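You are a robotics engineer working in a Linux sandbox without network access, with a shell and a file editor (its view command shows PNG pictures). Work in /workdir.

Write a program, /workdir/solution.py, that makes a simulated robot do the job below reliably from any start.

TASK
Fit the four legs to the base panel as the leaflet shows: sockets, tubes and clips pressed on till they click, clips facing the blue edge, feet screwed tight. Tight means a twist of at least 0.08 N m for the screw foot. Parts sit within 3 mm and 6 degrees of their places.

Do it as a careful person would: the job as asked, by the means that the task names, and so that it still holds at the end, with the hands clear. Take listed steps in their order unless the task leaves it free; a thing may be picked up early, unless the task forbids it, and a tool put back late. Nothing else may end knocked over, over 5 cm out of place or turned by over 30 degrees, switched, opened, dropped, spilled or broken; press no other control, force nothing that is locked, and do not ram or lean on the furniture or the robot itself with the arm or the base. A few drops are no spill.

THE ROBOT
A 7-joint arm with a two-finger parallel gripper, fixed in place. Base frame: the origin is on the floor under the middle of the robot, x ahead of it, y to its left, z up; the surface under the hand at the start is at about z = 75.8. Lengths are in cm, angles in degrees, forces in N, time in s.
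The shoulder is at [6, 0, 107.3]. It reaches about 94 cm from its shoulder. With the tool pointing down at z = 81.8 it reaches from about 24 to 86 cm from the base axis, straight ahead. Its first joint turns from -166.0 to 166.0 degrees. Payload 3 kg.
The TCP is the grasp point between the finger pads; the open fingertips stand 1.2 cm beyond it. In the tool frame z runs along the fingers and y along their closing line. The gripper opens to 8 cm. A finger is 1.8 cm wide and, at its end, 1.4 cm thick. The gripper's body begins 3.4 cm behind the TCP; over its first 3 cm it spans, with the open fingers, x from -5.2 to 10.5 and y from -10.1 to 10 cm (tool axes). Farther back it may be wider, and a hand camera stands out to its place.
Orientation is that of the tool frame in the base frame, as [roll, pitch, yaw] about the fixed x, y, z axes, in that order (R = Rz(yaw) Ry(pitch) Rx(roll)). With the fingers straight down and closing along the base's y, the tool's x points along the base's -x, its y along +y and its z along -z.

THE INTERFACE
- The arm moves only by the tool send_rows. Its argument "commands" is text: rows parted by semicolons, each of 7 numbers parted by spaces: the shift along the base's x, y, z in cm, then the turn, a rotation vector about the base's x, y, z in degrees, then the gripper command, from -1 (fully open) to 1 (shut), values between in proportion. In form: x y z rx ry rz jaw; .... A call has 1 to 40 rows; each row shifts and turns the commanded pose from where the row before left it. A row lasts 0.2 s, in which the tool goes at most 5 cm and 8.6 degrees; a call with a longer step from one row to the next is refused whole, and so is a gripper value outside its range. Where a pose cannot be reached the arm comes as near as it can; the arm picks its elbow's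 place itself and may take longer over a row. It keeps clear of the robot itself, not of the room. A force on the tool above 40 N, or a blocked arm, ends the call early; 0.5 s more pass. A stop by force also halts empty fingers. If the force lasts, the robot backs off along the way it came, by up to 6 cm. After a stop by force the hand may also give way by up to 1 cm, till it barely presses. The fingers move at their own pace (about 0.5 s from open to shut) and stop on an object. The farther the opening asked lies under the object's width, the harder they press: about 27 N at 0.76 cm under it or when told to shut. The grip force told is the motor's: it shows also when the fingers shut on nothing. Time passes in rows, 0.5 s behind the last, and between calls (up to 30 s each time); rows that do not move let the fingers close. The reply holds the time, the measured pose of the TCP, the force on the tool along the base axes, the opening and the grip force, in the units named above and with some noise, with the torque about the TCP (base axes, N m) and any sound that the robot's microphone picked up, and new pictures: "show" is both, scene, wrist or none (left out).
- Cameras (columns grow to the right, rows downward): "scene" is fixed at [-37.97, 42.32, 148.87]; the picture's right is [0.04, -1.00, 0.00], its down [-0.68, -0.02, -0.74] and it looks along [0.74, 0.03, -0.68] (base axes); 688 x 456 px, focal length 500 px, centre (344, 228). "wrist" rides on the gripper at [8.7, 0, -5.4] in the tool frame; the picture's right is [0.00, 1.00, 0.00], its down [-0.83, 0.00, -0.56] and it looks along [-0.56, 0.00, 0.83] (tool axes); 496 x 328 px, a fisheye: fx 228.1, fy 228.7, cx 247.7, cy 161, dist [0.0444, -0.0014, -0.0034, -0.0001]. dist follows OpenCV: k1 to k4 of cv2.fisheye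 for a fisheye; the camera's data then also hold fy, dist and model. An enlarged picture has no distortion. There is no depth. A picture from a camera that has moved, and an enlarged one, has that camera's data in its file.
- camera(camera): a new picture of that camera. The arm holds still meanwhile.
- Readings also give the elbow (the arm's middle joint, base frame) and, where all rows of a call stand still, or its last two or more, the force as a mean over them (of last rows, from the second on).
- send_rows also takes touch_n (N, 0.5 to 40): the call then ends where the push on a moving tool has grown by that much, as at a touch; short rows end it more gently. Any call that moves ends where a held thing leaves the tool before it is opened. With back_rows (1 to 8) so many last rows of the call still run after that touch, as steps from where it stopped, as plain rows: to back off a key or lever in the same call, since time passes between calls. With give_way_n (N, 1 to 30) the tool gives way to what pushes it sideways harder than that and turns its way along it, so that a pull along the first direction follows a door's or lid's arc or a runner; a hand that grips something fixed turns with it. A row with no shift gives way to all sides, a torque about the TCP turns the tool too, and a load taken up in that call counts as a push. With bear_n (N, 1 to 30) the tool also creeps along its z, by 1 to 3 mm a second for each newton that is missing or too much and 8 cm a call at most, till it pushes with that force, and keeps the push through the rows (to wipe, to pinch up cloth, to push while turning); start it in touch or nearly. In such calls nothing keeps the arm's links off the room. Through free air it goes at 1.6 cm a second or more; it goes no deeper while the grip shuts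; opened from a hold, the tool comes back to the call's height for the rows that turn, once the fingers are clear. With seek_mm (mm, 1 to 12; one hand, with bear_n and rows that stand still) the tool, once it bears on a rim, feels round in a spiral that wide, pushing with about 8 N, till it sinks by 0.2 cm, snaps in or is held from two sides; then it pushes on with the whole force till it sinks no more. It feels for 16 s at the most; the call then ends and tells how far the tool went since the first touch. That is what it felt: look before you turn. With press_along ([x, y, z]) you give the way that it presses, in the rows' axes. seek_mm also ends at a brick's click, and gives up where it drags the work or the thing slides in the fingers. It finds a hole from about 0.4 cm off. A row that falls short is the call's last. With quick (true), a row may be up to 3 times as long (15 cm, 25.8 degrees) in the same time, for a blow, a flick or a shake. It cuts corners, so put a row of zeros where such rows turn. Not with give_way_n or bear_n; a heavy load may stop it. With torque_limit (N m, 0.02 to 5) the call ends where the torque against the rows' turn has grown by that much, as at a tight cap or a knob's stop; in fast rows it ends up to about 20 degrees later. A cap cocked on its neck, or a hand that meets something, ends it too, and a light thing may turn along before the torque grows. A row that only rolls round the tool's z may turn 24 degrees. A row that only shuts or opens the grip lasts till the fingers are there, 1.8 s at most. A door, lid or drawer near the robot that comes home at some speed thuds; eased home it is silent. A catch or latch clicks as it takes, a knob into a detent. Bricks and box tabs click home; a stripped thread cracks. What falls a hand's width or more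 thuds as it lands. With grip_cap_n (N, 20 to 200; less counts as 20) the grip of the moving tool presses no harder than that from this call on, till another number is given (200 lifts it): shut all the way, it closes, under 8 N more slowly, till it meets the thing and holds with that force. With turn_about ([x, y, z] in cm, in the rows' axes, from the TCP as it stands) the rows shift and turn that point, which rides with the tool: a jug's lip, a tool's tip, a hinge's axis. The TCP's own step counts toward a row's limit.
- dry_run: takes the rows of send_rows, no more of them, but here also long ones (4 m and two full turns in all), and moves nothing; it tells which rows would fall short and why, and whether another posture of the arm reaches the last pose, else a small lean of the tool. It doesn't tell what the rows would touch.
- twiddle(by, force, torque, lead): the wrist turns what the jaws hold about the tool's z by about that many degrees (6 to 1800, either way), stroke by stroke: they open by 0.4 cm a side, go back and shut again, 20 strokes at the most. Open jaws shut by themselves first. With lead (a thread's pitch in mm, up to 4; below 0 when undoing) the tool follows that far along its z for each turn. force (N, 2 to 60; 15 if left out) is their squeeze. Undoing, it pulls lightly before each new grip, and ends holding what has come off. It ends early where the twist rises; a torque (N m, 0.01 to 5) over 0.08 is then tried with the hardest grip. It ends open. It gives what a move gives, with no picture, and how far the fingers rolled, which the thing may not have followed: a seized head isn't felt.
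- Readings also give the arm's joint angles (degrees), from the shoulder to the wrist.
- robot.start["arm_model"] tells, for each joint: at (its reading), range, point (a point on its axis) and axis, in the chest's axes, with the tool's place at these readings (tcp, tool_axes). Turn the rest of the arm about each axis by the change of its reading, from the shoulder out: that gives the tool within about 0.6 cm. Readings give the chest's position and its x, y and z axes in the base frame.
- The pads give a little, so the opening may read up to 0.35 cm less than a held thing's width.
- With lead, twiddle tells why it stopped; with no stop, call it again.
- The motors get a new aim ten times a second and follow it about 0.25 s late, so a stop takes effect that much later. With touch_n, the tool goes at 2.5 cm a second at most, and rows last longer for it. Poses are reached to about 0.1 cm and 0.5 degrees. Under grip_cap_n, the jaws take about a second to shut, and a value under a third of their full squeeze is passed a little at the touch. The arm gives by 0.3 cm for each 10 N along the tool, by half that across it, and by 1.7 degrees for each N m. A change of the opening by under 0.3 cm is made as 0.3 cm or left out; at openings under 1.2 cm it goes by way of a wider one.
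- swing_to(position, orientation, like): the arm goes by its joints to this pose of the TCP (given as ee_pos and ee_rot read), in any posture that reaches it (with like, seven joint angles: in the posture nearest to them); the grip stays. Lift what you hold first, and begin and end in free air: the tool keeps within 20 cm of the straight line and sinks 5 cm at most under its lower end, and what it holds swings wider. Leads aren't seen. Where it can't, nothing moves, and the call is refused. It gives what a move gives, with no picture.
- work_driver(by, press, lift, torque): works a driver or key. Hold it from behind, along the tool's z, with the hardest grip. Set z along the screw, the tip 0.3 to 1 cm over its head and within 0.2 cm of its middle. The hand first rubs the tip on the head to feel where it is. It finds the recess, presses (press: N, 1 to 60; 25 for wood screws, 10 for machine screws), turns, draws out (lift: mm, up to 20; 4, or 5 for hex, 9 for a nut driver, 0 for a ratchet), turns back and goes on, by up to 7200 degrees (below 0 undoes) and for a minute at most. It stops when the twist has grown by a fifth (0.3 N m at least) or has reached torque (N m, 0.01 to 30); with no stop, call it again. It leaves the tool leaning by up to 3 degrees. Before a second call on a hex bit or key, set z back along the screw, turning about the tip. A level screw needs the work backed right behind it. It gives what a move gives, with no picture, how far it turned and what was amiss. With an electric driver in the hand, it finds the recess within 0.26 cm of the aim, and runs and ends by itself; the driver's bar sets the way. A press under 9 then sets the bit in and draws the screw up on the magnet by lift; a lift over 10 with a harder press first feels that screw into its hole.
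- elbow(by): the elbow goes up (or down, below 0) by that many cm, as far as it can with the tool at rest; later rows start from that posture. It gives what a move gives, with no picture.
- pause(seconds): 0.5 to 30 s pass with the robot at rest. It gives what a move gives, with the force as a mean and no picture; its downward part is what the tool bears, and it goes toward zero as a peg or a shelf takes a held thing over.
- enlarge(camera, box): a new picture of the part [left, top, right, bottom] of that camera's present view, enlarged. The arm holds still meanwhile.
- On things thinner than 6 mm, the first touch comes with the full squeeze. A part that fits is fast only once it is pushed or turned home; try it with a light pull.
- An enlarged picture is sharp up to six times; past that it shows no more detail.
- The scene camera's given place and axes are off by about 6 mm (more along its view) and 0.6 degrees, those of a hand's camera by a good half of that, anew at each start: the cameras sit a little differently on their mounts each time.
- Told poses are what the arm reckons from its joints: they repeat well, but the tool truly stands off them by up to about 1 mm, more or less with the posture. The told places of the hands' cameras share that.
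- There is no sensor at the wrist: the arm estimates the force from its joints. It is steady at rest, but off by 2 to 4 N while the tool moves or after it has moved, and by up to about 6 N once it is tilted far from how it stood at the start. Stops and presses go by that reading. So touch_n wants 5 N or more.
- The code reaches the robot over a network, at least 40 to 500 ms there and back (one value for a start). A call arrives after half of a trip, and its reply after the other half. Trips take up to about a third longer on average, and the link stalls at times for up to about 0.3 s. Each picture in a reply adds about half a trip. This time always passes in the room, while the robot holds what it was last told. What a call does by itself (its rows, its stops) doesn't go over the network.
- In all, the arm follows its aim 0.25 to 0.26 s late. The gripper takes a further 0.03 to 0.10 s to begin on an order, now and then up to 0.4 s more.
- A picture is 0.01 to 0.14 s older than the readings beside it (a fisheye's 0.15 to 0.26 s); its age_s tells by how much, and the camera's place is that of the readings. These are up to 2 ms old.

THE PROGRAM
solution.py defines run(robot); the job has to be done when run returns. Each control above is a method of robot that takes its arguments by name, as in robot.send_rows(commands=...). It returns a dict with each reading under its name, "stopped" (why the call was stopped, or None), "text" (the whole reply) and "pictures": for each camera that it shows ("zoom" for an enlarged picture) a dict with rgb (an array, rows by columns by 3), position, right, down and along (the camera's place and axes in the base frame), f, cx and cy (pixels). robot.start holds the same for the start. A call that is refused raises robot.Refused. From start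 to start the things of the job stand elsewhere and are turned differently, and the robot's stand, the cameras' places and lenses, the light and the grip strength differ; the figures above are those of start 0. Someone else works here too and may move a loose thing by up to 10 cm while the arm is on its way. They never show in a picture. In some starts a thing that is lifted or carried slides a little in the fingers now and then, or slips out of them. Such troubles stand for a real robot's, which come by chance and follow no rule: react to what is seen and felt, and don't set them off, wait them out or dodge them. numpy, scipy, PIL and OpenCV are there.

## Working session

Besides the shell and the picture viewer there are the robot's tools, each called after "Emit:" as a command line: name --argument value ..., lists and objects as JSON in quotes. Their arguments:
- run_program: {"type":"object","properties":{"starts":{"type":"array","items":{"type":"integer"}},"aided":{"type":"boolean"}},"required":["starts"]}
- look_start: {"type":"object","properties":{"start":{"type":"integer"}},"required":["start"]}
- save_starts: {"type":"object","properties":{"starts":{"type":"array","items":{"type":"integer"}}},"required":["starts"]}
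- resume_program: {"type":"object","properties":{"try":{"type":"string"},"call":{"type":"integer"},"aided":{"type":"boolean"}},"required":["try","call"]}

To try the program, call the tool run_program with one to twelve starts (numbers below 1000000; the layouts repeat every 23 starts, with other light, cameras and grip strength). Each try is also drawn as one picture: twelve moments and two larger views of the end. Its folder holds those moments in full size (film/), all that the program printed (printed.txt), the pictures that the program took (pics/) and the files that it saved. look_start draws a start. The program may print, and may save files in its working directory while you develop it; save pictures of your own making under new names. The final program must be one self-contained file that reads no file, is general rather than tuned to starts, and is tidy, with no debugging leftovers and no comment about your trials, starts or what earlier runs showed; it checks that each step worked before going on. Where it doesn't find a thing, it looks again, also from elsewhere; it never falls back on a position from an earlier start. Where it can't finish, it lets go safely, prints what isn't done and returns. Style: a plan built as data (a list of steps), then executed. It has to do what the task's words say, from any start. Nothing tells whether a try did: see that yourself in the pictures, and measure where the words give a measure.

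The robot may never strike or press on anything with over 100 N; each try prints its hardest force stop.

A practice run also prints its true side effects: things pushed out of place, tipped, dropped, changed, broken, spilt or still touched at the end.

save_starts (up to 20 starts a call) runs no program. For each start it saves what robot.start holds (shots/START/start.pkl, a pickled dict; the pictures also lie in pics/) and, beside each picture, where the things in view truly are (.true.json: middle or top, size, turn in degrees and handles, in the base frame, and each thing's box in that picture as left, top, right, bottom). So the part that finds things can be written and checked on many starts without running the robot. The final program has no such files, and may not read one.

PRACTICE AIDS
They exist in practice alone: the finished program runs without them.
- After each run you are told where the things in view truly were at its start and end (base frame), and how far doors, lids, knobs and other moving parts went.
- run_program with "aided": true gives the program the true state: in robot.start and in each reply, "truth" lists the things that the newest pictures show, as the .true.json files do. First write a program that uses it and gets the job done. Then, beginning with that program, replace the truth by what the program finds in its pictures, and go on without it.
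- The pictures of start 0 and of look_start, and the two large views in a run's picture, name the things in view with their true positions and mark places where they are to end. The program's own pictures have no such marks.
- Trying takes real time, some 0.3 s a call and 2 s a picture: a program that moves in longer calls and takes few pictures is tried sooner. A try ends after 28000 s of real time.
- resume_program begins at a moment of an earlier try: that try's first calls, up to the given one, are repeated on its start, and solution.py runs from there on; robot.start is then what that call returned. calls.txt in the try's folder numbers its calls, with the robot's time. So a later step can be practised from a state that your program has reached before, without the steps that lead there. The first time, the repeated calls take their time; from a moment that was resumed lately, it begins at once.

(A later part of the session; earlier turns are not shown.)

```bash
cd /workdir; cat src/20_view.py src/30_fit.py
```

```text
# ---------------------------------------------------------------- pictures

class View:
    """One picture with its camera. `mount` corrects the told place of the camera."""

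    def __init__(self, picture, mount=None, tool=None, opening=8.0):
        self.rgb = np.asarray(picture["rgb"])
        self.told = pose(picture["position"], np.column_stack(
            [picture["right"], picture["down"], picture["along"]]))
        self.focal = float(picture["f"])
        self.centre = np.array([picture["cx"], picture["cy"]], float) - 0.3
        self.tool, self.opening = tool, opening
        self.set_mount(np.eye(4) if mount is None else mount)
        smooth = cv2.GaussianBlur(self.rgb.astype(np.float32), (0, 0), 0.8)
        self.log_rgb = np.log(smooth + 12.0)

    def set_mount(self, mount):
        self.camera = self.told @ mount
        self.eye = self.camera[:3, 3]

    def project(self, points):
        local = (points - self.eye) @ self.camera[:3, :3]
        return self.focal * local[..., :2] / np.maximum(local[..., 2:], 1e-3) + self.centre

    def depth(self, points):
        return (points - self.eye) @ self.camera[:3, 2]

    def on_level(self, pixels, z):
        """Where the rays through these pixels meet the level z."""
        flat = (np.atleast_2d(pixels) - self.centre) / self.focal
        rays = np.column_stack([flat, np.ones(len(flat))]) @ self.camera[:3, :3].T
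        return self.eye + rays * ((z - self.eye[2]) / np.minimum(rays[:, 2], -1e-3))[:, None]

    def inside(self, pixels, border=3):
        rows, columns = self.rgb.shape[:2]
        return ((pixels > border) & (pixels < [columns - 1 - border, rows - 1 - border])).all(-1)

    @cached_property
    def hand_depth(self):
        """The depth of the hand at each pixel; infinite where it is not in the picture."""
        rows, columns = self.rgb.shape[:2]
        pixels = np.stack(np.meshgrid(np.arange(2, columns + 2, 4), np.arange(2, rows + 2, 4)), -1)
        rays = np.dstack([(pixels - self.centre) / self.focal, np.ones(pixels.shape[:2])]) @ self.camera[:3, :3].T
        hand = Thing(Shape("hand", fingers(self.opening, SEEN_FINGER) + SEEN_BODY), self.tool)
        depth = minimum_filter(hand.hit(self.eye, rays), 2 * int(self.focal / 600 + 1) + 1)
        return depth.repeat(4, 0).repeat(4, 1)[:rows, :columns].astype(np.float32)

    def shows(self, points):
        pixels, depth = self.project(points), self.depth(points)
        inside = self.inside(pixels) & (depth > 1)
        columns, rows = np.moveaxis(np.where(inside[..., None], pixels, 0).astype(int), -1, 0)
        return inside & (depth < self.hand_depth[rows, columns] - 0.1)

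    @cached_property
    def gradient(self):
        """The slope of brightness or warmth at sharp edges; soft shadows are left out."""
        best = np.zeros(self.rgb.shape[:2] + (2,), np.float32)
        for image in (self.log_rgb[..., 0], 0.8 * cv2.GaussianBlur(warmth(self.log_rgb), (0, 0), 0.7)):
            fine = np.dstack([cv2.Scharr(image, -1, 1, 0), cv2.Scharr(image, -1, 0, 1)]) / 32
            soft = cv2.GaussianBlur(fine, (0, 0), 3.0)
            share = ((fine - soft) * fine).sum(-1) / ((fine ** 2).sum(-1) + 1e-9)
            fine *= np.clip(1.8 * share, 0, 1)[..., None]
            best = np.where(((fine ** 2).sum(-1) > (best ** 2).sum(-1))[..., None], fine, best)
        return best

    @cached_property
    def faint(self):
        """The slope at which an edge counts by half."""
        return 0.006 + 4 * float(np.median(np.linalg.norm(self.gradient, axis=-1)))

    @cached_property
    def neutral(self):
        """The warmth of the bare table."""
        light = self.log_rgb[::4, ::4, 2]
        return float(np.percentile(warmth(self.log_rgb[::4, ::4])[light > np.percentile(light, 75)], 30))

    def strength(self, slope):
        return slope ** 2 / (slope ** 2 + self.faint ** 2)

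    @cached_property
    def edge_maps(self):
        """Nearness to edges, for 16 directions from dark to light and then for 8 of either sense."""
        size = np.linalg.norm(self.gradient, axis=-1) + 1e-9
        strength = self.strength(size) * np.isinf(self.hand_depth)
        maps = []
        for degrees in np.arange(16) * 22.5:
            along = np.maximum(self.gradient @ heading(degrees)[:2].astype(np.float32) / size, 0)
            edges = (255 * strength * np.clip(9 * along - 7.7, 0, 1)).astype(np.uint8)
            maps.append(cv2.GaussianBlur(cv2.dilate(edges, np.ones((2, 2))), (0, 0), 0.9))
        return np.array(maps + [np.maximum(maps[index], maps[index + 8]) for index in range(8)])


def sample(image, pixels):
    """Bilinear samples of an image at an array (rows, columns, 2) of places."""
    return cv2.remap(image, np.asarray(pixels, np.float32), None, cv2.INTER_LINEAR,
                     borderMode=cv2.BORDER_REPLICATE)


class Grid:
    """A level map; its rows run along the x of `origin` and its columns along the y."""

    def __init__(self, origin, x_range, y_range, step):
        self.origin, self.step = origin, step
        self.xs, self.ys = np.arange(*x_range, step), np.arange(*y_range, step)
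        self.local = np.stack(np.meshgrid(self.xs, self.ys, [0.0], indexing="ij"), -1)[:, :, 0]

    def points(self, z):
        points = apply(self.origin, self.local)
        points[..., 2] = z
        return points

    def place(self, row, column, z):
        return np.append(apply(self.origin, self.local[row, column])[:2], z)


def warmth(log_rgb):
    """High on wood, low on blue and whatever the brightness."""
    return log_rgb[..., 0] - log_rgb[..., 2]


def correlate(image, kernel):
    return cv2.filter2D(image.astype(np.float32), -1, kernel.astype(np.float32),
                        borderType=cv2.BORDER_CONSTANT)


def kernel_axes(radius, step, degrees=0.0):
    """Coordinates along and across a heading for the cells of a square kernel."""
    ticks = np.arange(-round(radius / step), round(radius / step) + 1) * step
    x, y = np.meshgrid(ticks, ticks, indexing="ij")
    c, s, _ = heading(degrees)
    return c * x + s * y, c * y - s * x


def averaging(mask):
    return mask / max(mask.sum(), 1)


def guess_panel(view):
    """Rough pose of the panel, a wooden oblong with a blue edge, and how well it matches."""
    grid = Grid(np.eye(4), (-50, 110), (-100, 110), 0.5)
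    points = grid.points(PANEL_Z)
    pixels = view.project(points)
    seen = view.inside(pixels) & (view.depth(points) > 5)
    colour = sample(view.log_rgb, pixels)
    reach = np.hypot(points[..., 0], points[..., 1])
    near = seen & (reach > 35) & (reach < 90)
    if near.sum() < 500:
        return None, 0.0
    tone, light = warmth(colour), colour.mean(-1)
    neutral = np.percentile(tone[near & (light > np.percentile(light[near], 60))], 30)
    wood = np.clip((tone - neutral - 0.2) / 0.2, 0, 1) * seen
    blue = np.clip((neutral - tone - 0.15) / 0.2, 0, 1) * seen
    best = (None, 0.0)
    for degrees in range(-180, 180, 4):
        u, v = kernel_axes(29, grid.step, degrees)
        top = (abs(u) < 13) & (abs(v) < 19.5)
        rim = (abs(u + 0.5) < 17.5) & (abs(v) < 23.5) & ((abs(u + 0.5) > 14.5) | (abs(v) > 21))
        edge = (abs(u + 14) < 1.0) & (abs(v) < 20)
        score = correlate(wood, averaging(top) - averaging(rim)) + correlate(blue, averaging(edge))
        score[(reach < 30) | (reach > 90)] = 0
        row, column = np.unravel_index(score.argmax(), score.shape)
        if score[row, column] > best[1]:
            best = (pose(grid.place(row, column, PANEL_Z)) @ turn(Z, degrees), float(score[row, column]))
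    return best


def dark_dots(view):
    """Middles (pixels) of the small dark spots on wood."""
    size = max(9, int(view.focal * 2.4 / (view.eye[2] - PANEL_Z)) | 1)
    around = cv2.medianBlur(view.rgb, size).astype(np.float32) + 1
    ratio = view.rgb[..., 0] / around[..., 0]
    spots = (ratio < 0.62) & (around[..., 0] > 1.3 * around[..., 2])
    count, labels, stats, _ = cv2.connectedComponentsWithStats(spots.astype(np.uint8))
    dots = []
    for label in range(1, count):
        if 4 < stats[label, cv2.CC_STAT_AREA] < 0.3 * size * size:
            rows, columns = np.nonzero(cv2.dilate((labels == label).astype(np.uint8), np.ones((3, 3))))
            weight = np.clip((0.85 - ratio[rows, columns]) / 0.3, 0, 1)
            dots.append([np.average(columns, weights=weight), np.average(rows, weights=weight)])
    return np.array(dots).reshape(-1, 2)


def match_holes(view, guess):
    """The panel pose near a guess that explains the most dark dots as holes, and their number."""
    pixels = dark_dots(view)
    best = (guess, 0, 0.0)
    for depth in (-1.0, 0.0, 1.0) if len(pixels) >= 6 else ():
        dots = view.on_level(pixels, PANEL_Z + depth) - depth * Z
        tree = cKDTree(dots)
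        for degrees in np.arange(-12, 12.1, 1.0):
            turned = guess @ turn(Z, degrees)
            holes = apply(turned, HOLE_PLACES)
            offsets = (dots[:, None] - holes).reshape(-1, 3)
            offsets = offsets[np.linalg.norm(offsets, axis=1) < 8]
            if len(offsets):
                misses = tree.query(holes + offsets[:, None])[0]
                votes = np.clip(1.2 - misses / 0.6, 0, 1).sum(1)
                top = votes.argmax()
                if votes[top] > best[2]:
                    best = (moved(turned, offsets[top]), int((misses[top] < 0.6).sum()), votes[top])
    return best[:2]


def calibrate(views, panel):
    """Camera mount and panel pose from the holes in several views, the residual and the count."""
    dots = [dark_dots(view) for view in views]
    state = np.zeros(10)

    def place(values):
        for view in views:
            view.set_mount(twist(values[:6]))
        return panel @ twist([*values[6:9], 0, 0, values[9]])

    def residuals(values, pairs):
        holes = apply(place(values), HOLE_PLACES)
        errors = [(view.project(holes[index]) - pixels).ravel() for view, index, pixels in pairs]
        return np.concatenate(errors + [values[:3] * 0.3, values[3:6] * 15, values[8:9] * 40])

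    for gate in (1.2, 0.5, 0.2):
        holes = apply(place(state), HOLE_PLACES)
        pairs = []
        for view, pixels in zip(views, dots):
            if len(pixels):
                distance, nearest = cKDTree(view.on_level(pixels, holes[0, 2])).query(holes)
                pairs.append((view, np.nonzero(distance < gate)[0], pixels[nearest[distance < gate]]))
        solution = least_squares(residuals, state, loss="soft_l1", f_scale=0.3, args=(pairs,))
        state = solution.x
    used = sum(len(index) >= 6 for _, index, _ in pairs)
    return twist(state[:6]), place(state), float(np.std(solution.fun)), used


# ---------------------------------------------------------------- fitting shapes to pictures

def outline(shape, eye):
    """The edge points seen from `eye` (part's frame), their tangents, and which are its contour.

    At a contour point the cross product of sight line and tangent points off the part.
    """
    rows = [shape.edges]
    for radius, bottom, top in shape.flanks:
        if math.hypot(eye[0], eye[1]) > 1.02 * radius:
            aside = math.degrees(math.acos(radius / math.hypot(eye[0], eye[1])))
            for foot in radius * heading(bearing(eye) + aside), radius * heading(bearing(eye) - aside):
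                if shape.distance(foot + (bottom + top) / 2 * Z) < 0.05:
                    rows.append(line(foot + bottom * Z, foot + top * Z))
    points, tangents = np.hsplit(np.vstack(rows), 2)
    normals = np.cross(unit(points - eye), tangents)
    left, right = (shape.hit(eye, unit(points + side * unit(normals) - eye)) for side in (0.07, -0.07))
    seen = (np.maximum(left, right) > np.linalg.norm(points - eye, axis=1) - 0.25)
    seen &= (np.linalg.norm(normals, axis=1) > 0.3) & (np.isfinite(left) | np.isfinite(right))
    tangents = np.where(np.isinf(right)[:, None], -tangents, tangents)
    return points[seen], tangents[seen], (np.isinf(left) | np.isinf(right))[seen]


class Trace:
    """A thing's visible edge points in one view, with the picture's edges across each of them."""

    def __init__(self, thing, view, others, reach):
        points, tangents, contour = outline(thing.shape, apply(inverse(thing.pose), view.eye))
        points, tangents = apply(thing.pose, points), tangents @ thing.pose[:3, :3].T
        seen = view.shows(points) & ~hidden(points, view.eye, others)
        self.share = seen.sum() / max(len(seen), 1)
        self.points, tangents, self.contour = points[seen], tangents[seen], contour[seen]
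        self.normals = unit(np.cross(self.points - view.eye, tangents))
        self.scale = view.focal / max(view.depth(thing.middle), 5)
        self.offsets = np.arange(-math.ceil(reach * self.scale) - 1, math.ceil(reach * self.scale) + 2) / self.scale
        self.peaks = self.places = np.zeros((len(self.points), len(self.offsets) - 2))
        if not len(self.points):
            return
        pixels = view.project(self.points[:, None] + self.normals[:, None] * self.offsets[:, None])
        along = unit(view.project(self.points + 0.01 * tangents) - view.project(self.points))[:, None]
        across = along[..., ::-1] * [1, -1]
        across *= np.sign((across * (pixels[:, -1:] - pixels[:, :1])).sum(-1, keepdims=True))
        gradient = sum(sample(view.gradient, pixels + step * along) for step in (-1.2, 0, 1.2)) / 3
        slope = (gradient * across).sum(-1)
        signed = (self.contour & (thing.shape.shade == "black"))[:, None]
        slope = np.where(signed, np.maximum(slope, 0), np.abs(slope))
        before, here, after = slope[:, :-2], slope[:, 1:-1], slope[:, 2:]
        aligned = np.clip(5 * here / (np.linalg.norm(gradient, axis=-1)[:, 1:-1] + 1e-9) - 3.7, 0, 1)
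        self.peaks = ((here >= before) & (here > after)) * view.strength(here) * aligned
        self.bold = np.sqrt(here / (here + 0.1))
        fraction = 0.5 * (before - after) / np.minimum(before - 2 * here + after, -1e-9)
        self.places = self.offsets[1:-1] + np.clip(fraction, -0.5, 0.5) / self.scale

    def pull(self, shifts, spread):
        """Where the picture draws each point to, and how surely."""
        spread = max(spread, 0.8 / self.scale)
        votes = self.peaks * self.bold * np.exp(-0.5 * ((self.places - shifts[:, None]) / spread) ** 2)
        total = votes.sum(1) + 1e-9
        return (votes * self.places).sum(1) / total, total / (total + 0.12) / spread ** 2

    def support(self):
        slack = max(0.08, 1.2 / self.scale)
        return (self.peaks * np.exp(-0.5 * (self.places / slack) ** 4)).max(1)


def hidden(points, eye, things):
    """Which points lie behind one of the things."""
    distances = np.linalg.norm(points - eye, axis=1)
    rays, result = unit(points - eye), np.zeros(len(points), bool)
    for thing in things if len(points) else ():
        off_ray = np.linalg.norm(np.cross(thing.middle - eye, rays), axis=1)
        if off_ray.min() < np.linalg.norm(thing.shape.bounds.half):
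            result |= thing.hit(eye, rays) < distances - 0.35
    return result


ON_LEVEL = (1.5, 1.5, 0.05, 0.4, 0.4, 30)


def fit(thing, views, others=(), freedom=ON_LEVEL, pivot=None, spreads=(0.3, 0.15, 0.08, 0.04)):
    """The thing moved so that its edges match the views, with its score.

    `freedom` tells how far it is likely to shift and turn along the axes of `pivot`.
    """
    pivot = pose(thing.middle) if pivot is None else pivot
    back, start = inverse(pivot), thing.pose
    stiffness = np.diag(1 / np.append(freedom[:3], np.radians(freedom[3:])) ** 2)
    thing = replace(thing)
    for spread in spreads:
        traces = [Trace(thing, view, others, 2.5 * spread + 0.1) for view in views]
        traces = [trace for trace in traces if len(trace.points)]
        if not traces:
            break
        normals = np.vstack([trace.normals for trace in traces]) @ pivot[:3, :3]
        levers = apply(back, np.vstack([trace.points for trace in traces]))
        jacobian = np.hstack([normals, np.cross(levers, normals)])
        cuts = np.cumsum([len(trace.points) for trace in traces])[:-1]
        so_far = back @ thing.pose @ inverse(start) @ pivot
        so_far = np.append(so_far[:3, 3], Rotation.from_matrix(so_far[:3, :3]).as_rotvec())
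        step = np.zeros(6)
        for _ in range(4):
            pulls = [trace.pull(shifts, spread) for trace, shifts in zip(traces, np.split(jacobian @ step, cuts))]
            wanted, weights = np.hstack(pulls)
            weighted = jacobian.T * weights * 0.2
            step = np.linalg.solve(weighted @ jacobian + stiffness, weighted @ wanted - stiffness @ so_far)
        thing.pose = pivot @ twist(step) @ back @ thing.pose
    thing.score = match(thing, views, others)
    return thing


def match(thing, views, others=()):
    """The share of a thing's edges that the views show where they should be; coinciding ones count once."""
    found, expected = 0.0, 12.0
    for view in views:
        trace = Trace(thing, view, others, 0.15)
        if len(trace.points):
            weights = np.where(trace.contour, 1.0, 0.15 if thing.shape.shade == "black" else 0.7)
            flat = view.project(trace.points) / trace.scale
            weights /= cKDTree(flat).query_ball_point(flat, 0.2, return_length=True)
            found, expected = found + weights @ trace.support(), expected + weights.sum()
    return found / expected
```

```bash
cd /workdir; cat src/35_find.py src/40_arm.py
```

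```text
# ---------------------------------------------------------------- finding things

COUNTS = {SOCKET: 4, TUBE: 4, CLIP: 2, FOOT: 4, BLOCK: 2}
TILE = 4.4
CONVINCING, CERTAIN = 0.42, 0.65

# The ranges of lightness and warmth, against the table's, that go with each shade.
SHADES = {"black": ((-9, -0.45), (-9, 0.25)), "grey": ((-9, -0.4), (-9, 0.25)),
          "white": ((-0.45, 9), (-9, 0.25)), "wood": ((-9, 9), (0.25, 9))}

# The ways in which a thing can rest: a tilt, the headings to try with it, and how unusual it is.
RESTS = {
    SOCKET: [(turn(Y, 0), range(0, 90, 10), 0), (turn(Y, 180), range(0, 90, 10), 0.12),
             (turn(Y, 107), range(0, 360, 15), 0.1)],
    TUBE: [(turn(Y, 0), [0], 0.03), (turn(Y, 90), range(0, 180, 4), 0)],
    CLIP: [(turn(Y, 0), range(0, 360, 9), 0), (turn(Y, -90), range(0, 180, 10), 0.12),
           (turn(Y, 90), range(0, 180, 10), 0.12), (turn(Y, 5.5) @ turn(X, 90), range(0, 360, 12), 0.12)],
    FOOT: [(turn(Y, 0), [0], 0), (turn(Y, 180), [0], 0.05), (turn(Y, 67.5), range(0, 360, 10), 0)],
    BLOCK: [(turn(Y, 0), range(0, 180, 2), 0)]}


@lru_cache(maxsize=None)
def rests(shape):
    """For each way of resting, its poses with the middle over the origin and the base at z = 0."""
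    ways = []
    for tilt, headings, oddness in RESTS[shape]:
        offset = -apply(tilt, shape.middle)
        offset[2] = -apply(tilt, shape.skin)[:, 2].min()
        ways.append((np.array([turn(Z, degrees) @ moved(tilt, offset) for degrees in headings]), oddness))
    return ways


@lru_cache(maxsize=None)
def sketch(shape, direction):
    """A thinned outline as seen from afar: points, tangents, whether signed, and weights."""
    points, tangents, contour = outline(shape, shape.middle + 38 * unit(direction))
    weights = np.where(contour, 1.0, 0.0 if shape.shade == "black" else 0.7)
    kept = np.nonzero(weights)[0]
    kept = kept[::len(kept) // 60 + 1]
    return points[kept], tangents[kept], contour[kept] & (shape.shade == "black"), weights[kept]


def scan(shape, poses, views, radius, step=0.2):
    """Slides poses over their level; gives the thing whose outline lies best on the views' edges."""
    ticks = np.arange(-radius, radius + step / 2, step)
    shifts = np.stack(np.meshgrid(ticks, ticks, [0.0]), -1).reshape(-1, 3)
    middle = apply(poses[0], shape.middle)
    totals, counts = np.zeros((len(poses), len(shifts)), np.float32), np.full(len(poses), 25.0)
    for view in views:
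        maps = view.edge_maps
        offsets = np.round(view.project(middle + shifts) - view.project(middle)).astype(np.int32)
        offsets = offsets[:, 0] + offsets[:, 1] * maps.shape[2]
        directions = np.round(7 * unit(apply(inverse(poses), [view.eye])[:, 0] - shape.middle))
        for index, placed in enumerate(poses):
            points, tangents, signed, weights = sketch(shape, tuple(directions[index]))
            points, tangents = apply(placed, points), tangents @ placed[:3, :3].T
            pixels, seen = view.project(points), view.shows(points)
            along = view.project(points + 0.05 * tangents) - pixels
            bins = np.round(np.arctan2(along[:, 0], -along[:, 1]) * 8 / np.pi).astype(int) % 16
            cells = np.ravel_multi_index((np.where(signed, bins, 16 + bins % 8)[seen],
                                          *np.round(pixels[seen, ::-1]).astype(int).T), maps.shape)
            totals[index] += weights[seen].astype(np.float32) @ maps.take(cells[:, None] + offsets, mode="clip")
            counts[index] += weights[seen].sum()
    scores = totals / counts[:, None] / 255
    index, spot = np.unravel_index(scores.argmax(), scores.shape)
    return Thing(shape, moved(poses[index], shifts[spot]), float(scores[index, spot]))


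def has_its_colour(thing, views, others=()):
    samples = []
    for view in views:
        points = apply(thing.pose, thing.shape.skin)
        points = points[view.shows(points) & ~hidden(points, view.eye, [thing, *others])]
        ring = thing.middle + rim(np.linalg.norm(thing.shape.bounds.half) + 0.5, 0)[:, :3]
        ring = ring[view.shows(ring)]
        if len(points) > 20 and len(ring) > 10:
            inside, around = (sample(view.log_rgb, view.project(group)[None])[0] for group in (points, ring))
            reflected = 0.35 * max(np.median(warmth(around)) - view.neutral, 0)
            samples.append([np.median(inside[:, 0]) - np.percentile(around[:, 0], 70),
                            np.median(warmth(inside)) - view.neutral - reflected])
    return bool(samples) and all(
        low < value < high for value, (low, high) in zip(np.median(samples, axis=0), SHADES[thing.shape.shade]))


def best_views(views, point, count=3):
    """The views that show the surroundings of a point best."""
    patch = point + [[0, 0, 0], [3, 3, 0], [3, -3, 0], [-3, 3, 0], [-3, -3, 0]]
    worth = [view.shows(patch).sum() - angle_between(view.eye - point, Z) / 60 for view in views]
    return [views[index] for index in np.argsort(worth)[::-1][:count] if worth[index] > 1.3]


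def could_show(shape, views, point):
    """A quick test of whether a thing's colour and some edges are to be seen around a point."""
    patch = point + 0.25 * np.stack(np.meshgrid(range(-13, 14), range(-13, 14), [0]), -1)[:, :, 0]
    pixels = views[0].project(patch)
    colour = sample(views[0].log_rgb, pixels)
    tone = warmth(colour) - views[0].neutral
    if shape.shade == "wood":
        return np.mean(tone > 0.25) > 0.25
    edges = views[0].strength(np.linalg.norm(sample(views[0].gradient, pixels), axis=-1)) > 0.5
    dark = colour[..., 0] < np.percentile(views[0].log_rgb[::8, ::8, 0], 70) - 0.5
    return edges.sum() > 15 and ((tone < 0.3) & ~dark if shape.shade == "white" else (tone < 0.42) & dark).sum() > 25


def distinct(things, apart):
    """The best of the things that lie at about the same place."""
    kept = []
    for thing in sorted(things, key=lambda thing: -thing.score):
        if all(np.linalg.norm(thing.middle - other.middle) > apart for other in kept):
            kept.append(thing)
    return kept


class Bench:
    """What is known to stand on the table."""

    def __init__(self, panel):
        self.panel = Thing(PANEL, panel, fitted=True)
        self.things = [self.panel, Thing(WALLS, panel, fitted=True)]

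    def all_of(self, shape):
        return [thing for thing in self.things if thing.shape is shape]

    def besides(self, thing):
        return [other for other in self.things if other is not thing]

    def missing(self, shape):
        return COUNTS[shape] - len(self.all_of(shape))

    def levels(self, shape, point, margin):
        """The heights at which a part may rest near a point: table, panel, block or a block's hole."""
        low = np.append(point[:2], TABLE_Z + 0.9)
        levels = [TABLE_Z] if self.panel.distance(low) > -0.85 else []
        if self.panel.distance(low) < margin:
            levels.append(PANEL_Z)
        if any(block.distance(low) < margin for block in self.all_of(BLOCK)) and shape is not BLOCK:
            levels.append(TABLE_Z + BLOCK_HEIGHT)
            if shape in (TUBE, FOOT):
                levels.append(TABLE_Z + BLOCK_HEIGHT - STEM_LENGTH)
        return levels

    def tiles(self):
        grid = Grid(self.panel.pose, (TABLE_X[0] + 1, TABLE_X[1]), (TABLE_Y[0] + 1, TABLE_Y[1]), TILE)
        points = grid.points(TABLE_Z).reshape(-1, 3)
        free = np.hypot(points[:, 0], points[:, 1]) < 102
        for leaflet in self.all_of(LEAFLET):
            free &= leaflet.distance(points) > 0.5
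        return points[free]

    def find_leaflet(self, views):
        guesses = []
        for u, v in itertools.product(np.arange(18, 46, 4), np.arange(-32, 33, 4)):
            base = self.panel.pose @ shift(u, v, TABLE_Z - PANEL_Z)
            poses = np.array([base @ turn(Z, degrees) for degrees in np.arange(-24, 24.1, 1.0)])
            guesses.append(scan(LEAFLET, poses, best_views(views, apply(base, (3, -13, 6)), 2), 2.0))
        fits = [fit(guess, views, freedom=(1.5, 1.5, 0.1, 0.3, 0.3, 5)) for guess in distinct(guesses, 1)[:6]]
        best = max(fits, key=lambda thing: thing.score)
        if best.score > CONVINCING:
            self.things.append(best)

    def refine(self, thing, views):
        """The thing fitted as lying on a level, or freely if that suits the views much better."""
        others = self.besides(thing)
        base = thing.base
        level = min(self.levels(thing.shape, thing.middle, 0.5), key=lambda z: abs(z - base))
        flat = fit(replace(thing, pose=moved(thing.pose, (level - base) * Z)), views, others)
        free = fit(thing, views, others, (1.5, 1.5, 0.5, 8, 8, 30))
        plausible = len(views) > 1 and -0.3 < free.base - TABLE_Z and abs(free.base - base) < 1.0
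        return free if plausible and free.score > flat.score + 0.1 else flat

    def has_room_for(self, thing):
        u, v, _ = apply(inverse(self.panel.pose), thing.middle)
        if not (TABLE_X[0] < u < TABLE_X[1] and TABLE_Y[0] + 1 < v < TABLE_Y[1] - 1):
            return False
        points = apply(thing.pose, thing.shape.skin)
        return all(np.mean(other.distance(points) < -0.15) < 0.04 and other.distance(thing.middle) > -0.15
                   and (other.shape in (PANEL, WALLS, LEAFLET, BLOCK) or thing.shape is BLOCK
                        or np.linalg.norm(other.middle - thing.middle) > 2.2)
                   for other in self.besides(thing) if not (thing.stands_tall and other.shape is BLOCK))

    def search(self, views, shapes):
        """Adds the missing things of these shapes that the views show."""
        tiles = [(point, best_views(views, point + 2.5 * Z)) for point in self.tiles()]
        found = []
        for shape in shapes:
            if self.missing(shape) <= 0:
                continue
            likely = [(point, seen) for point, seen in tiles if seen and could_show(shape, seen, point + 2.5 * Z)]
            for poses, oddness in rests(shape):
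                guesses = [scan(shape, moved(poses, np.append(point[:2], level)), seen, TILE / 2)
                           for point, seen in likely for level in self.levels(shape, point, TILE / 2)]
                guesses = [guess for guess in guesses if guess.score > 0.28 and self.has_room_for(guess) and any(
                    abs(level - guess.base) < 0.1 for level in self.levels(shape, guess.middle, 0.5))]
                for guess in distinct(guesses, 2)[:self.missing(shape) + 4]:
                    seen = best_views(views, guess.middle, 4)
                    thing = self.refine(guess, seen)
                    if thing.score - oddness > (CONVINCING if has_its_colour(thing, seen, self.things) else CERTAIN):
                        found.append((thing.score - oddness, thing))
        for _, thing in sorted(found, key=lambda entry: -entry[0]):
            if self.missing(thing.shape) > 0 and self.has_room_for(thing):
                self.things.append(thing)

    def seat_of(self, shape, leg):
        return Thing(shape, self.panel.pose @ pose(LEG_PLACES[leg] + SEATS[shape].home * Z))

    def is_on_leg(self, part):
        return np.linalg.norm((apply(self.panel.pose, LEG_PLACES) - part.middle)[:, :2], axis=1).min() < 1.5

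    def search_seats(self, views):
        """Adds the missing parts that have dropped into a seat."""
        for shape, leg in itertools.product(SEATS, range(len(LEG_PLACES))):
            seat = self.seat_of(shape, leg)
            seen = best_views(views, seat.middle, 4)
            if seen and self.missing(shape) > 0 and all(
                    np.linalg.norm(other.middle - seat.middle) > 2.2 for other in self.all_of(shape)):
                loose = moved(seat.pose, (SEATS[shape].entered - 0.5) * Z)
                poses = np.array([loose @ turn(Z, degrees) for degrees in RESTS[shape][0][1]])
                thing = fit(scan(shape, poses, seen, 0.6), seen, self.things, (0.5, 0.5, 0.4, 6, 6, 10))
                if thing.score > CONVINCING and has_its_colour(thing, seen, self.things):
                    self.things.append(thing)

    def take_stock(self, views):
        """Brings the loose things up to date and looks for what is missing."""
        for thing in [thing for thing in self.things if thing.shape in COUNTS and not thing.fitted]:
            seen = [view for view in best_views(views, thing.middle, 4)
                    if Trace(thing, view, self.besides(thing), 0.1).share > 0.6]
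            if seen:
                again = self.refine(thing, seen)
                if again.score > max(CONVINCING, 0.7 * min(thing.score, 0.8)):
                    thing.pose = again.pose
                else:
                    self.things.remove(thing)
        if not self.all_of(LEAFLET):
            self.find_leaflet(views)
        self.search(views, [BLOCK])
        self.search(views, SEATS)
        self.search_seats(views)

    def pushes(self, part, shoulder):
        """Shifts along its level that give a part room and keep it in reach, the shortest first."""
        farthest = max(np.linalg.norm((part.middle - shoulder)[:2]) - 1, 80)
        others, skin = self.besides(part), apply(part.pose, part.shape.skin)
        low, high = skin[skin[:, 2] > part.base + 0.5], skin[skin[:, 2] > part.base + 1.6]
        least = min(gap_to(others, low), 0.4) - 0.25
        for length, way in itertools.product((3, 5, 8, 12), range(0, 360, 12)):
            step = length * heading(way)
            u, v, _ = apply(inverse(self.panel.pose), part.middle + step)
            levels = np.array(self.levels(part.shape, part.middle + step, -0.5))
            if (TABLE_X[0] + 6 < u and abs(v) < TABLE_Y[1] - 6 and any(abs(levels - part.base) < 0.4)
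                    and np.linalg.norm((part.middle + step - shoulder)[:2]) < farthest
                    and gap_to(others, high + step) > 1.4
                    and gap_to(others, low + np.linspace(0, step, length + 1)[:, None]) > least):
                yield step
# ---------------------------------------------------------------- the arm as a model

# Balls round the forearm and the wrist: link, place (back, aside and out from the wrist's middle), radius.
ARM_BALLS = np.array([(4, 0, 0, 0, 6.5), (4, 0, 8, 0, 5.5), (4, 8, 7.5, 0, 5.0), (4, 16, 4, 0, 6.0),
                      (4, 24, 0, 0, 7.0), (4, 32, 0, 0, 7.0), (5, 0, 0, 4.4, 5.8)])


class Chain:
    """Kinematics for many postures at once."""

    def __init__(self, start):
        model = start["arm_model"]
        chest = pose(start["chest position"], np.array(start["chest axes"], float).T)
        self.at = np.array(model["at"], float)
        self.low, self.high = np.array(model["range"], float).T
        self.points = apply(chest, model["point"])
        self.axes = unit(np.array(model["axis"], float) @ chest[:3, :3].T)
        self.tool = chest @ pose(model["tcp"], Rotation.from_matrix(np.array(model["tool_axes"]).T).as_matrix())
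        self.shoulder = self.points[1]
        self.crosses = np.array([np.cross(np.eye(3), axis) for axis in self.axes])
        wrist, forearm, across = self.points[5], self.axes[4], self.axes[5]
        outward = unit(np.cross(np.cross(self.axes[6], self.points[6] - wrist), self.axes[6]))
        self.centres = np.array([wrist - back * forearm + side * across + out * outward
                                 for _, back, side, out, _ in ARM_BALLS])

    def links(self, joints):
        """How each link has moved from the model's posture."""
        angles = np.radians(np.atleast_2d(joints) - self.at)[..., None, None]
        own = np.tile(np.eye(4), angles.shape[:2] + (1, 1))
        own[..., :3, :3] += np.sin(angles) * self.crosses + (1 - np.cos(angles)) * (self.crosses @ self.crosses)
        own[..., :3, 3] = self.points - (own[..., :3, :3] @ self.points[..., None])[..., 0]
        for index in range(1, 7):
            own[:, index] = own[:, index - 1] @ own[:, index]
        return own

    def tool_at(self, joints):
        return self.links(joints)[:, 6] @ self.tool

    def balls_at(self, joints):
        return apply(self.links(joints)[:, ARM_BALLS[:, 0].astype(int)], self.centres[:, None])[:, :, 0]

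    def error_and_jacobian(self, joints, targets):
        """Both with turns weighted as shifts of a point 20 cm out."""
        links = self.links(joints)
        tool = links[:, 6] @ self.tool
        axes = (links[..., :3, :3] @ self.axes[..., None])[..., 0]
        points = (links[..., :3, :3] @ self.points[..., None])[..., 0] + links[..., :3, 3]
        jacobian = np.concatenate([np.cross(axes, tool[:, None, :3, 3] - points), 20 * axes], -1)
        rotation = Rotation.from_matrix(targets[:, :3, :3] @ tool[:, :3, :3].transpose(0, 2, 1))
        error = np.hstack([targets[:, :3, 3] - tool[:, :3, 3], 20 * rotation.as_rotvec()])
        return error, jacobian.transpose(0, 2, 1)

    def strain(self, joints):
        """How awkward a posture is (a twisted arm, joints near their ends), and its slope."""
        twist_weights = np.array([0, 0, 1 / 50, 0, 1 / 110, 0, 0]) ** 2
        over = np.maximum(joints - self.high + 25, 0) - np.maximum(self.low + 25 - joints, 0)
        return ((twist_weights * joints ** 2 + (over / 16) ** 2).sum(-1),
                2 * twist_weights * joints + 2 * over / 16 ** 2)

    def solve(self, targets, seeds, rounds=40, relax=True):
        """Joint angles for tool poses, and whether they are met. `relax` also eases the posture."""
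        joints = np.array(np.broadcast_to(seeds, (len(targets), 7)), float)
        low, high = self.low + 5, self.high - 5
        low[3] = 30.0
        for count in range(rounds):
            error, jacobian = self.error_and_jacobian(joints, targets)
            error *= np.minimum(1, 14 / (np.linalg.norm(error, axis=1, keepdims=True) + 1e-9))
            ease = np.zeros_like(joints)
            if relax and count < rounds - 8:
                ease = -np.clip(4.0 * self.strain(joints)[1], -0.08, 0.08)
            wanted = error - (jacobian @ ease[..., None])[..., 0]
            normal = jacobian @ jacobian.transpose(0, 2, 1) + (4.0 if count < rounds - 12 else 0.3) * np.eye(6)
            step = ease + (jacobian.transpose(0, 2, 1) @ np.linalg.solve(normal, wanted[..., None]))[..., 0]
            joints += np.clip(np.degrees(step), -20, 20)
            joints[:, :6] = np.clip(joints[:, :6], low[:6], high[:6])
            if relax:
                middle = (low[6] + high[6]) / 2
                joints[:, 6] = (joints[:, 6] - middle + 180) % 360 - 180 + middle
        error, _ = self.error_and_jacobian(joints, targets)
        return joints, (np.linalg.norm(error, axis=1) < 0.05) & (joints[:, 6] > low[6]) & (joints[:, 6] < high[6])

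    def reach(self, targets):
        """The easiest posture for each tool pose, and its strain (infinite if out of reach)."""
        targets = np.reshape(targets, (-1, 4, 4))
        wrists = targets[:, :3, 3] - 20.7 * targets[:, :3, 2] - self.shoulder
        best, strain = np.zeros((len(targets), 7)), np.full(len(targets), np.inf)
        close = np.linalg.norm(wrists, axis=1) < 81
        for roll in (0, 70, -70):
            todo = np.nonzero(close & (strain > 1.5))[0]
            if len(todo):
                seeds = np.tile([0.0, 25, 0, 95, roll, 55, 0], (len(todo), 1))
                seeds[:, 0] = np.degrees(np.arctan2(wrists[todo, 1], wrists[todo, 0]))
                rest = self.tool_at(seeds)[:, :3, :3].transpose(0, 2, 1) @ targets[todo, :3, :3]
                seeds[:, 6] = np.degrees(np.arctan2(rest[:, 1, 0] - rest[:, 0, 1], rest[:, 0, 0] + rest[:, 1, 1]))
                joints, met = self.solve(targets[todo], seeds)
                value = np.where(met, self.strain(joints)[0] + (np.maximum(55 - joints[:, 3], 0) / 15) ** 2, np.inf)
                better = value < strain[todo]
                best[todo[better]], strain[todo[better]] = joints[better], value[better]
        return best, strain

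    def follow(self, joints, targets):
        """The postures along a series of near tool poses, or None if one is not reached."""
        postures = []
        for target in targets:
            solution, met = self.solve(target[None], joints, rounds=8, relax=False)
            if not met[0] or np.abs(solution[0] - joints).max() > 45:
                return None
            joints = solution[0]
            postures.append(joints)
        return np.array(postures)


def gap_to(things, points, radii=0.0, enough=3.0):
    """The least gap between points (or balls) and things, counted up to `enough`."""
    radii = np.broadcast_to(radii, points.shape[:-1]).ravel()
    points = points.reshape(-1, 3)
    least = enough
    for thing in things:
        reach = np.linalg.norm(thing.shape.bounds.half) + enough
        near = ((points - thing.middle) ** 2).sum(1) < (reach + radii) ** 2
        if near.any():
            least = min(least, (thing.distance(points[near]) - radii[near]).min())
    return least


class Body:
    """The hand at one opening, with its load, for tests of clearance."""

    skins = {}

    def __init__(self, chain, opening, load=None):
        key = round(opening, 1)
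        if key not in self.skins:
            self.skins[key] = np.vstack([solid.skin(0.6) for solid in fingers(key, FINGER)]
                                        + [solid.skin(1.3) for solid in HAND_BODY[:3]]
                                        + [solid.skin(1.8) for solid in HAND_BODY[3:]])
        self.chain, self.load, self.points = chain, load, self.skins[key]
        if load is not None:
            self.points = np.vstack([self.points, apply(load.pose, load.shape.skin)])

    def hand_gap(self, things, tools, enough=3.0):
        points = apply(np.reshape(tools, (-1, 4, 4)), self.points)
        from_column = np.hypot(*(points - self.chain.shoulder).T[:2]).min() - 13.0
        return min(points[..., 2].min() - TABLE_Z, from_column, gap_to(things, points, enough=enough))

    def arm_gap(self, things, joints, enough=3.0):
        balls, radii = self.chain.balls_at(joints), ARM_BALLS[:, 4]
        return min((balls[..., 2] - radii).min() - TABLE_Z, gap_to(things, balls, radii, enough))

    def gap(self, things, joints, enough=3.0):
        return min(self.arm_gap(things, joints, enough),
                   self.hand_gap(things, self.chain.tool_at(joints), enough))


class Router:
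    """Finds ways between postures. If a table is given, the load stays over it."""

    def __init__(self, body, things, table=None):
        self.body, self.chain, self.things, self.table = body, body.chain, things, table
        self.random = np.random.default_rng(0)

    def is_clear(self, ends, gaps, margin):
        """Whether the way between two postures keeps the margin, or gains it from ends that lack it."""
        tools = self.chain.tool_at(ends)
        length = np.linalg.norm(tools[1, :3, 3] - tools[0, :3, 3]) + 0.25 * np.abs(ends[1] - ends[0]).max()
        count = int(length / (0.5 + margin)) + 2
        for share in sorted(np.arange(1, count) / count, key=lambda value: abs(value - 0.5)):
            joints = ends[0] + share * (ends[1] - ends[0])
            gained = gaps * 0.8 - 0.1 + 0.04 * margin ** 2 * length * np.array([share, 1 - share])
            if self.table and self.table.distance(apply(self.chain.tool_at(joints)[0], self.body.load.middle)) > 0:
                return False
            if self.body.gap(self.things, joints) < min(margin, *gained):
                return False
        return True

    def stops(self, ends, samples):
        """Postures around both ends of a way and its middle: higher up, farther in or out, and at random."""
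        seeds = np.vstack([ends, ends.mean(0)])
        tools = self.chain.tool_at(seeds)
        inward = unit((self.chain.shoulder - tools[:, :3, 3]) * [1, 1, 0])
        steps = ((5, 0), (11, 0), (5, 7), (12, 10), (20, 3), (26, 16), (5, -7), (14, -12))
        targets = [moved(tools, up * Z + back * inward) for up, back in steps]
        for size in np.geomspace(1.5, 14, samples):
            step = size * self.random.normal([0, 0, 0.7, 0, 0, 0], [0.7, 0.7, 0.5, 0.025, 0.025, 0.025])
            targets.append(moved(tools @ twist(step * [0, 0, 0, 1, 1, 1]), step[:3]))
        joints, met = self.chain.solve(np.vstack(targets), np.tile(seeds, (len(targets), 1)), 16, relax=False)
        return joints[met]

    def route(self, start, goal, margin, samples):
        """Postures that lead from the start to the goal, or None."""
        postures = np.array([start, goal])
        gaps = np.array([self.body.gap(self.things, joints) for joints in postures])
        if self.is_clear(postures, gaps, margin):
            return postures
        stops = self.stops(postures, samples)
        room = np.array([self.body.gap(self.things, joints) for joints in stops])
        postures, gaps = np.vstack([postures, stops[room > margin]]), np.append(gaps, room[room > margin])
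        places = self.chain.tool_at(postures)[:, :3, 3]
        lengths = np.linalg.norm(places - places[:, None], axis=-1)
        lengths += 0.25 * np.abs(postures - postures[:, None]).max(-1)
        lengths += 4 + lengths ** 2 * samples / 1000
        lengths[0, 1] = lengths[1, 0] = np.inf
        passed = set()
        for _ in range(80 + 4 * samples):
            before = dijkstra(lengths, indices=1, return_predecessors=True)[1]
            if before[0] < 0:
                break
            way = [0]
            while way[-1] != 1:
                way.append(before[way[-1]])
            for first, second in zip(way, way[1:]):
                if (first, second) not in passed and not self.is_clear(
                        postures[[first, second]], gaps[[first, second]], margin):
                    lengths[first, second] = lengths[second, first] = np.inf
                    break
                passed.add((first, second))
            else:
                return postures[way]
        return None
```

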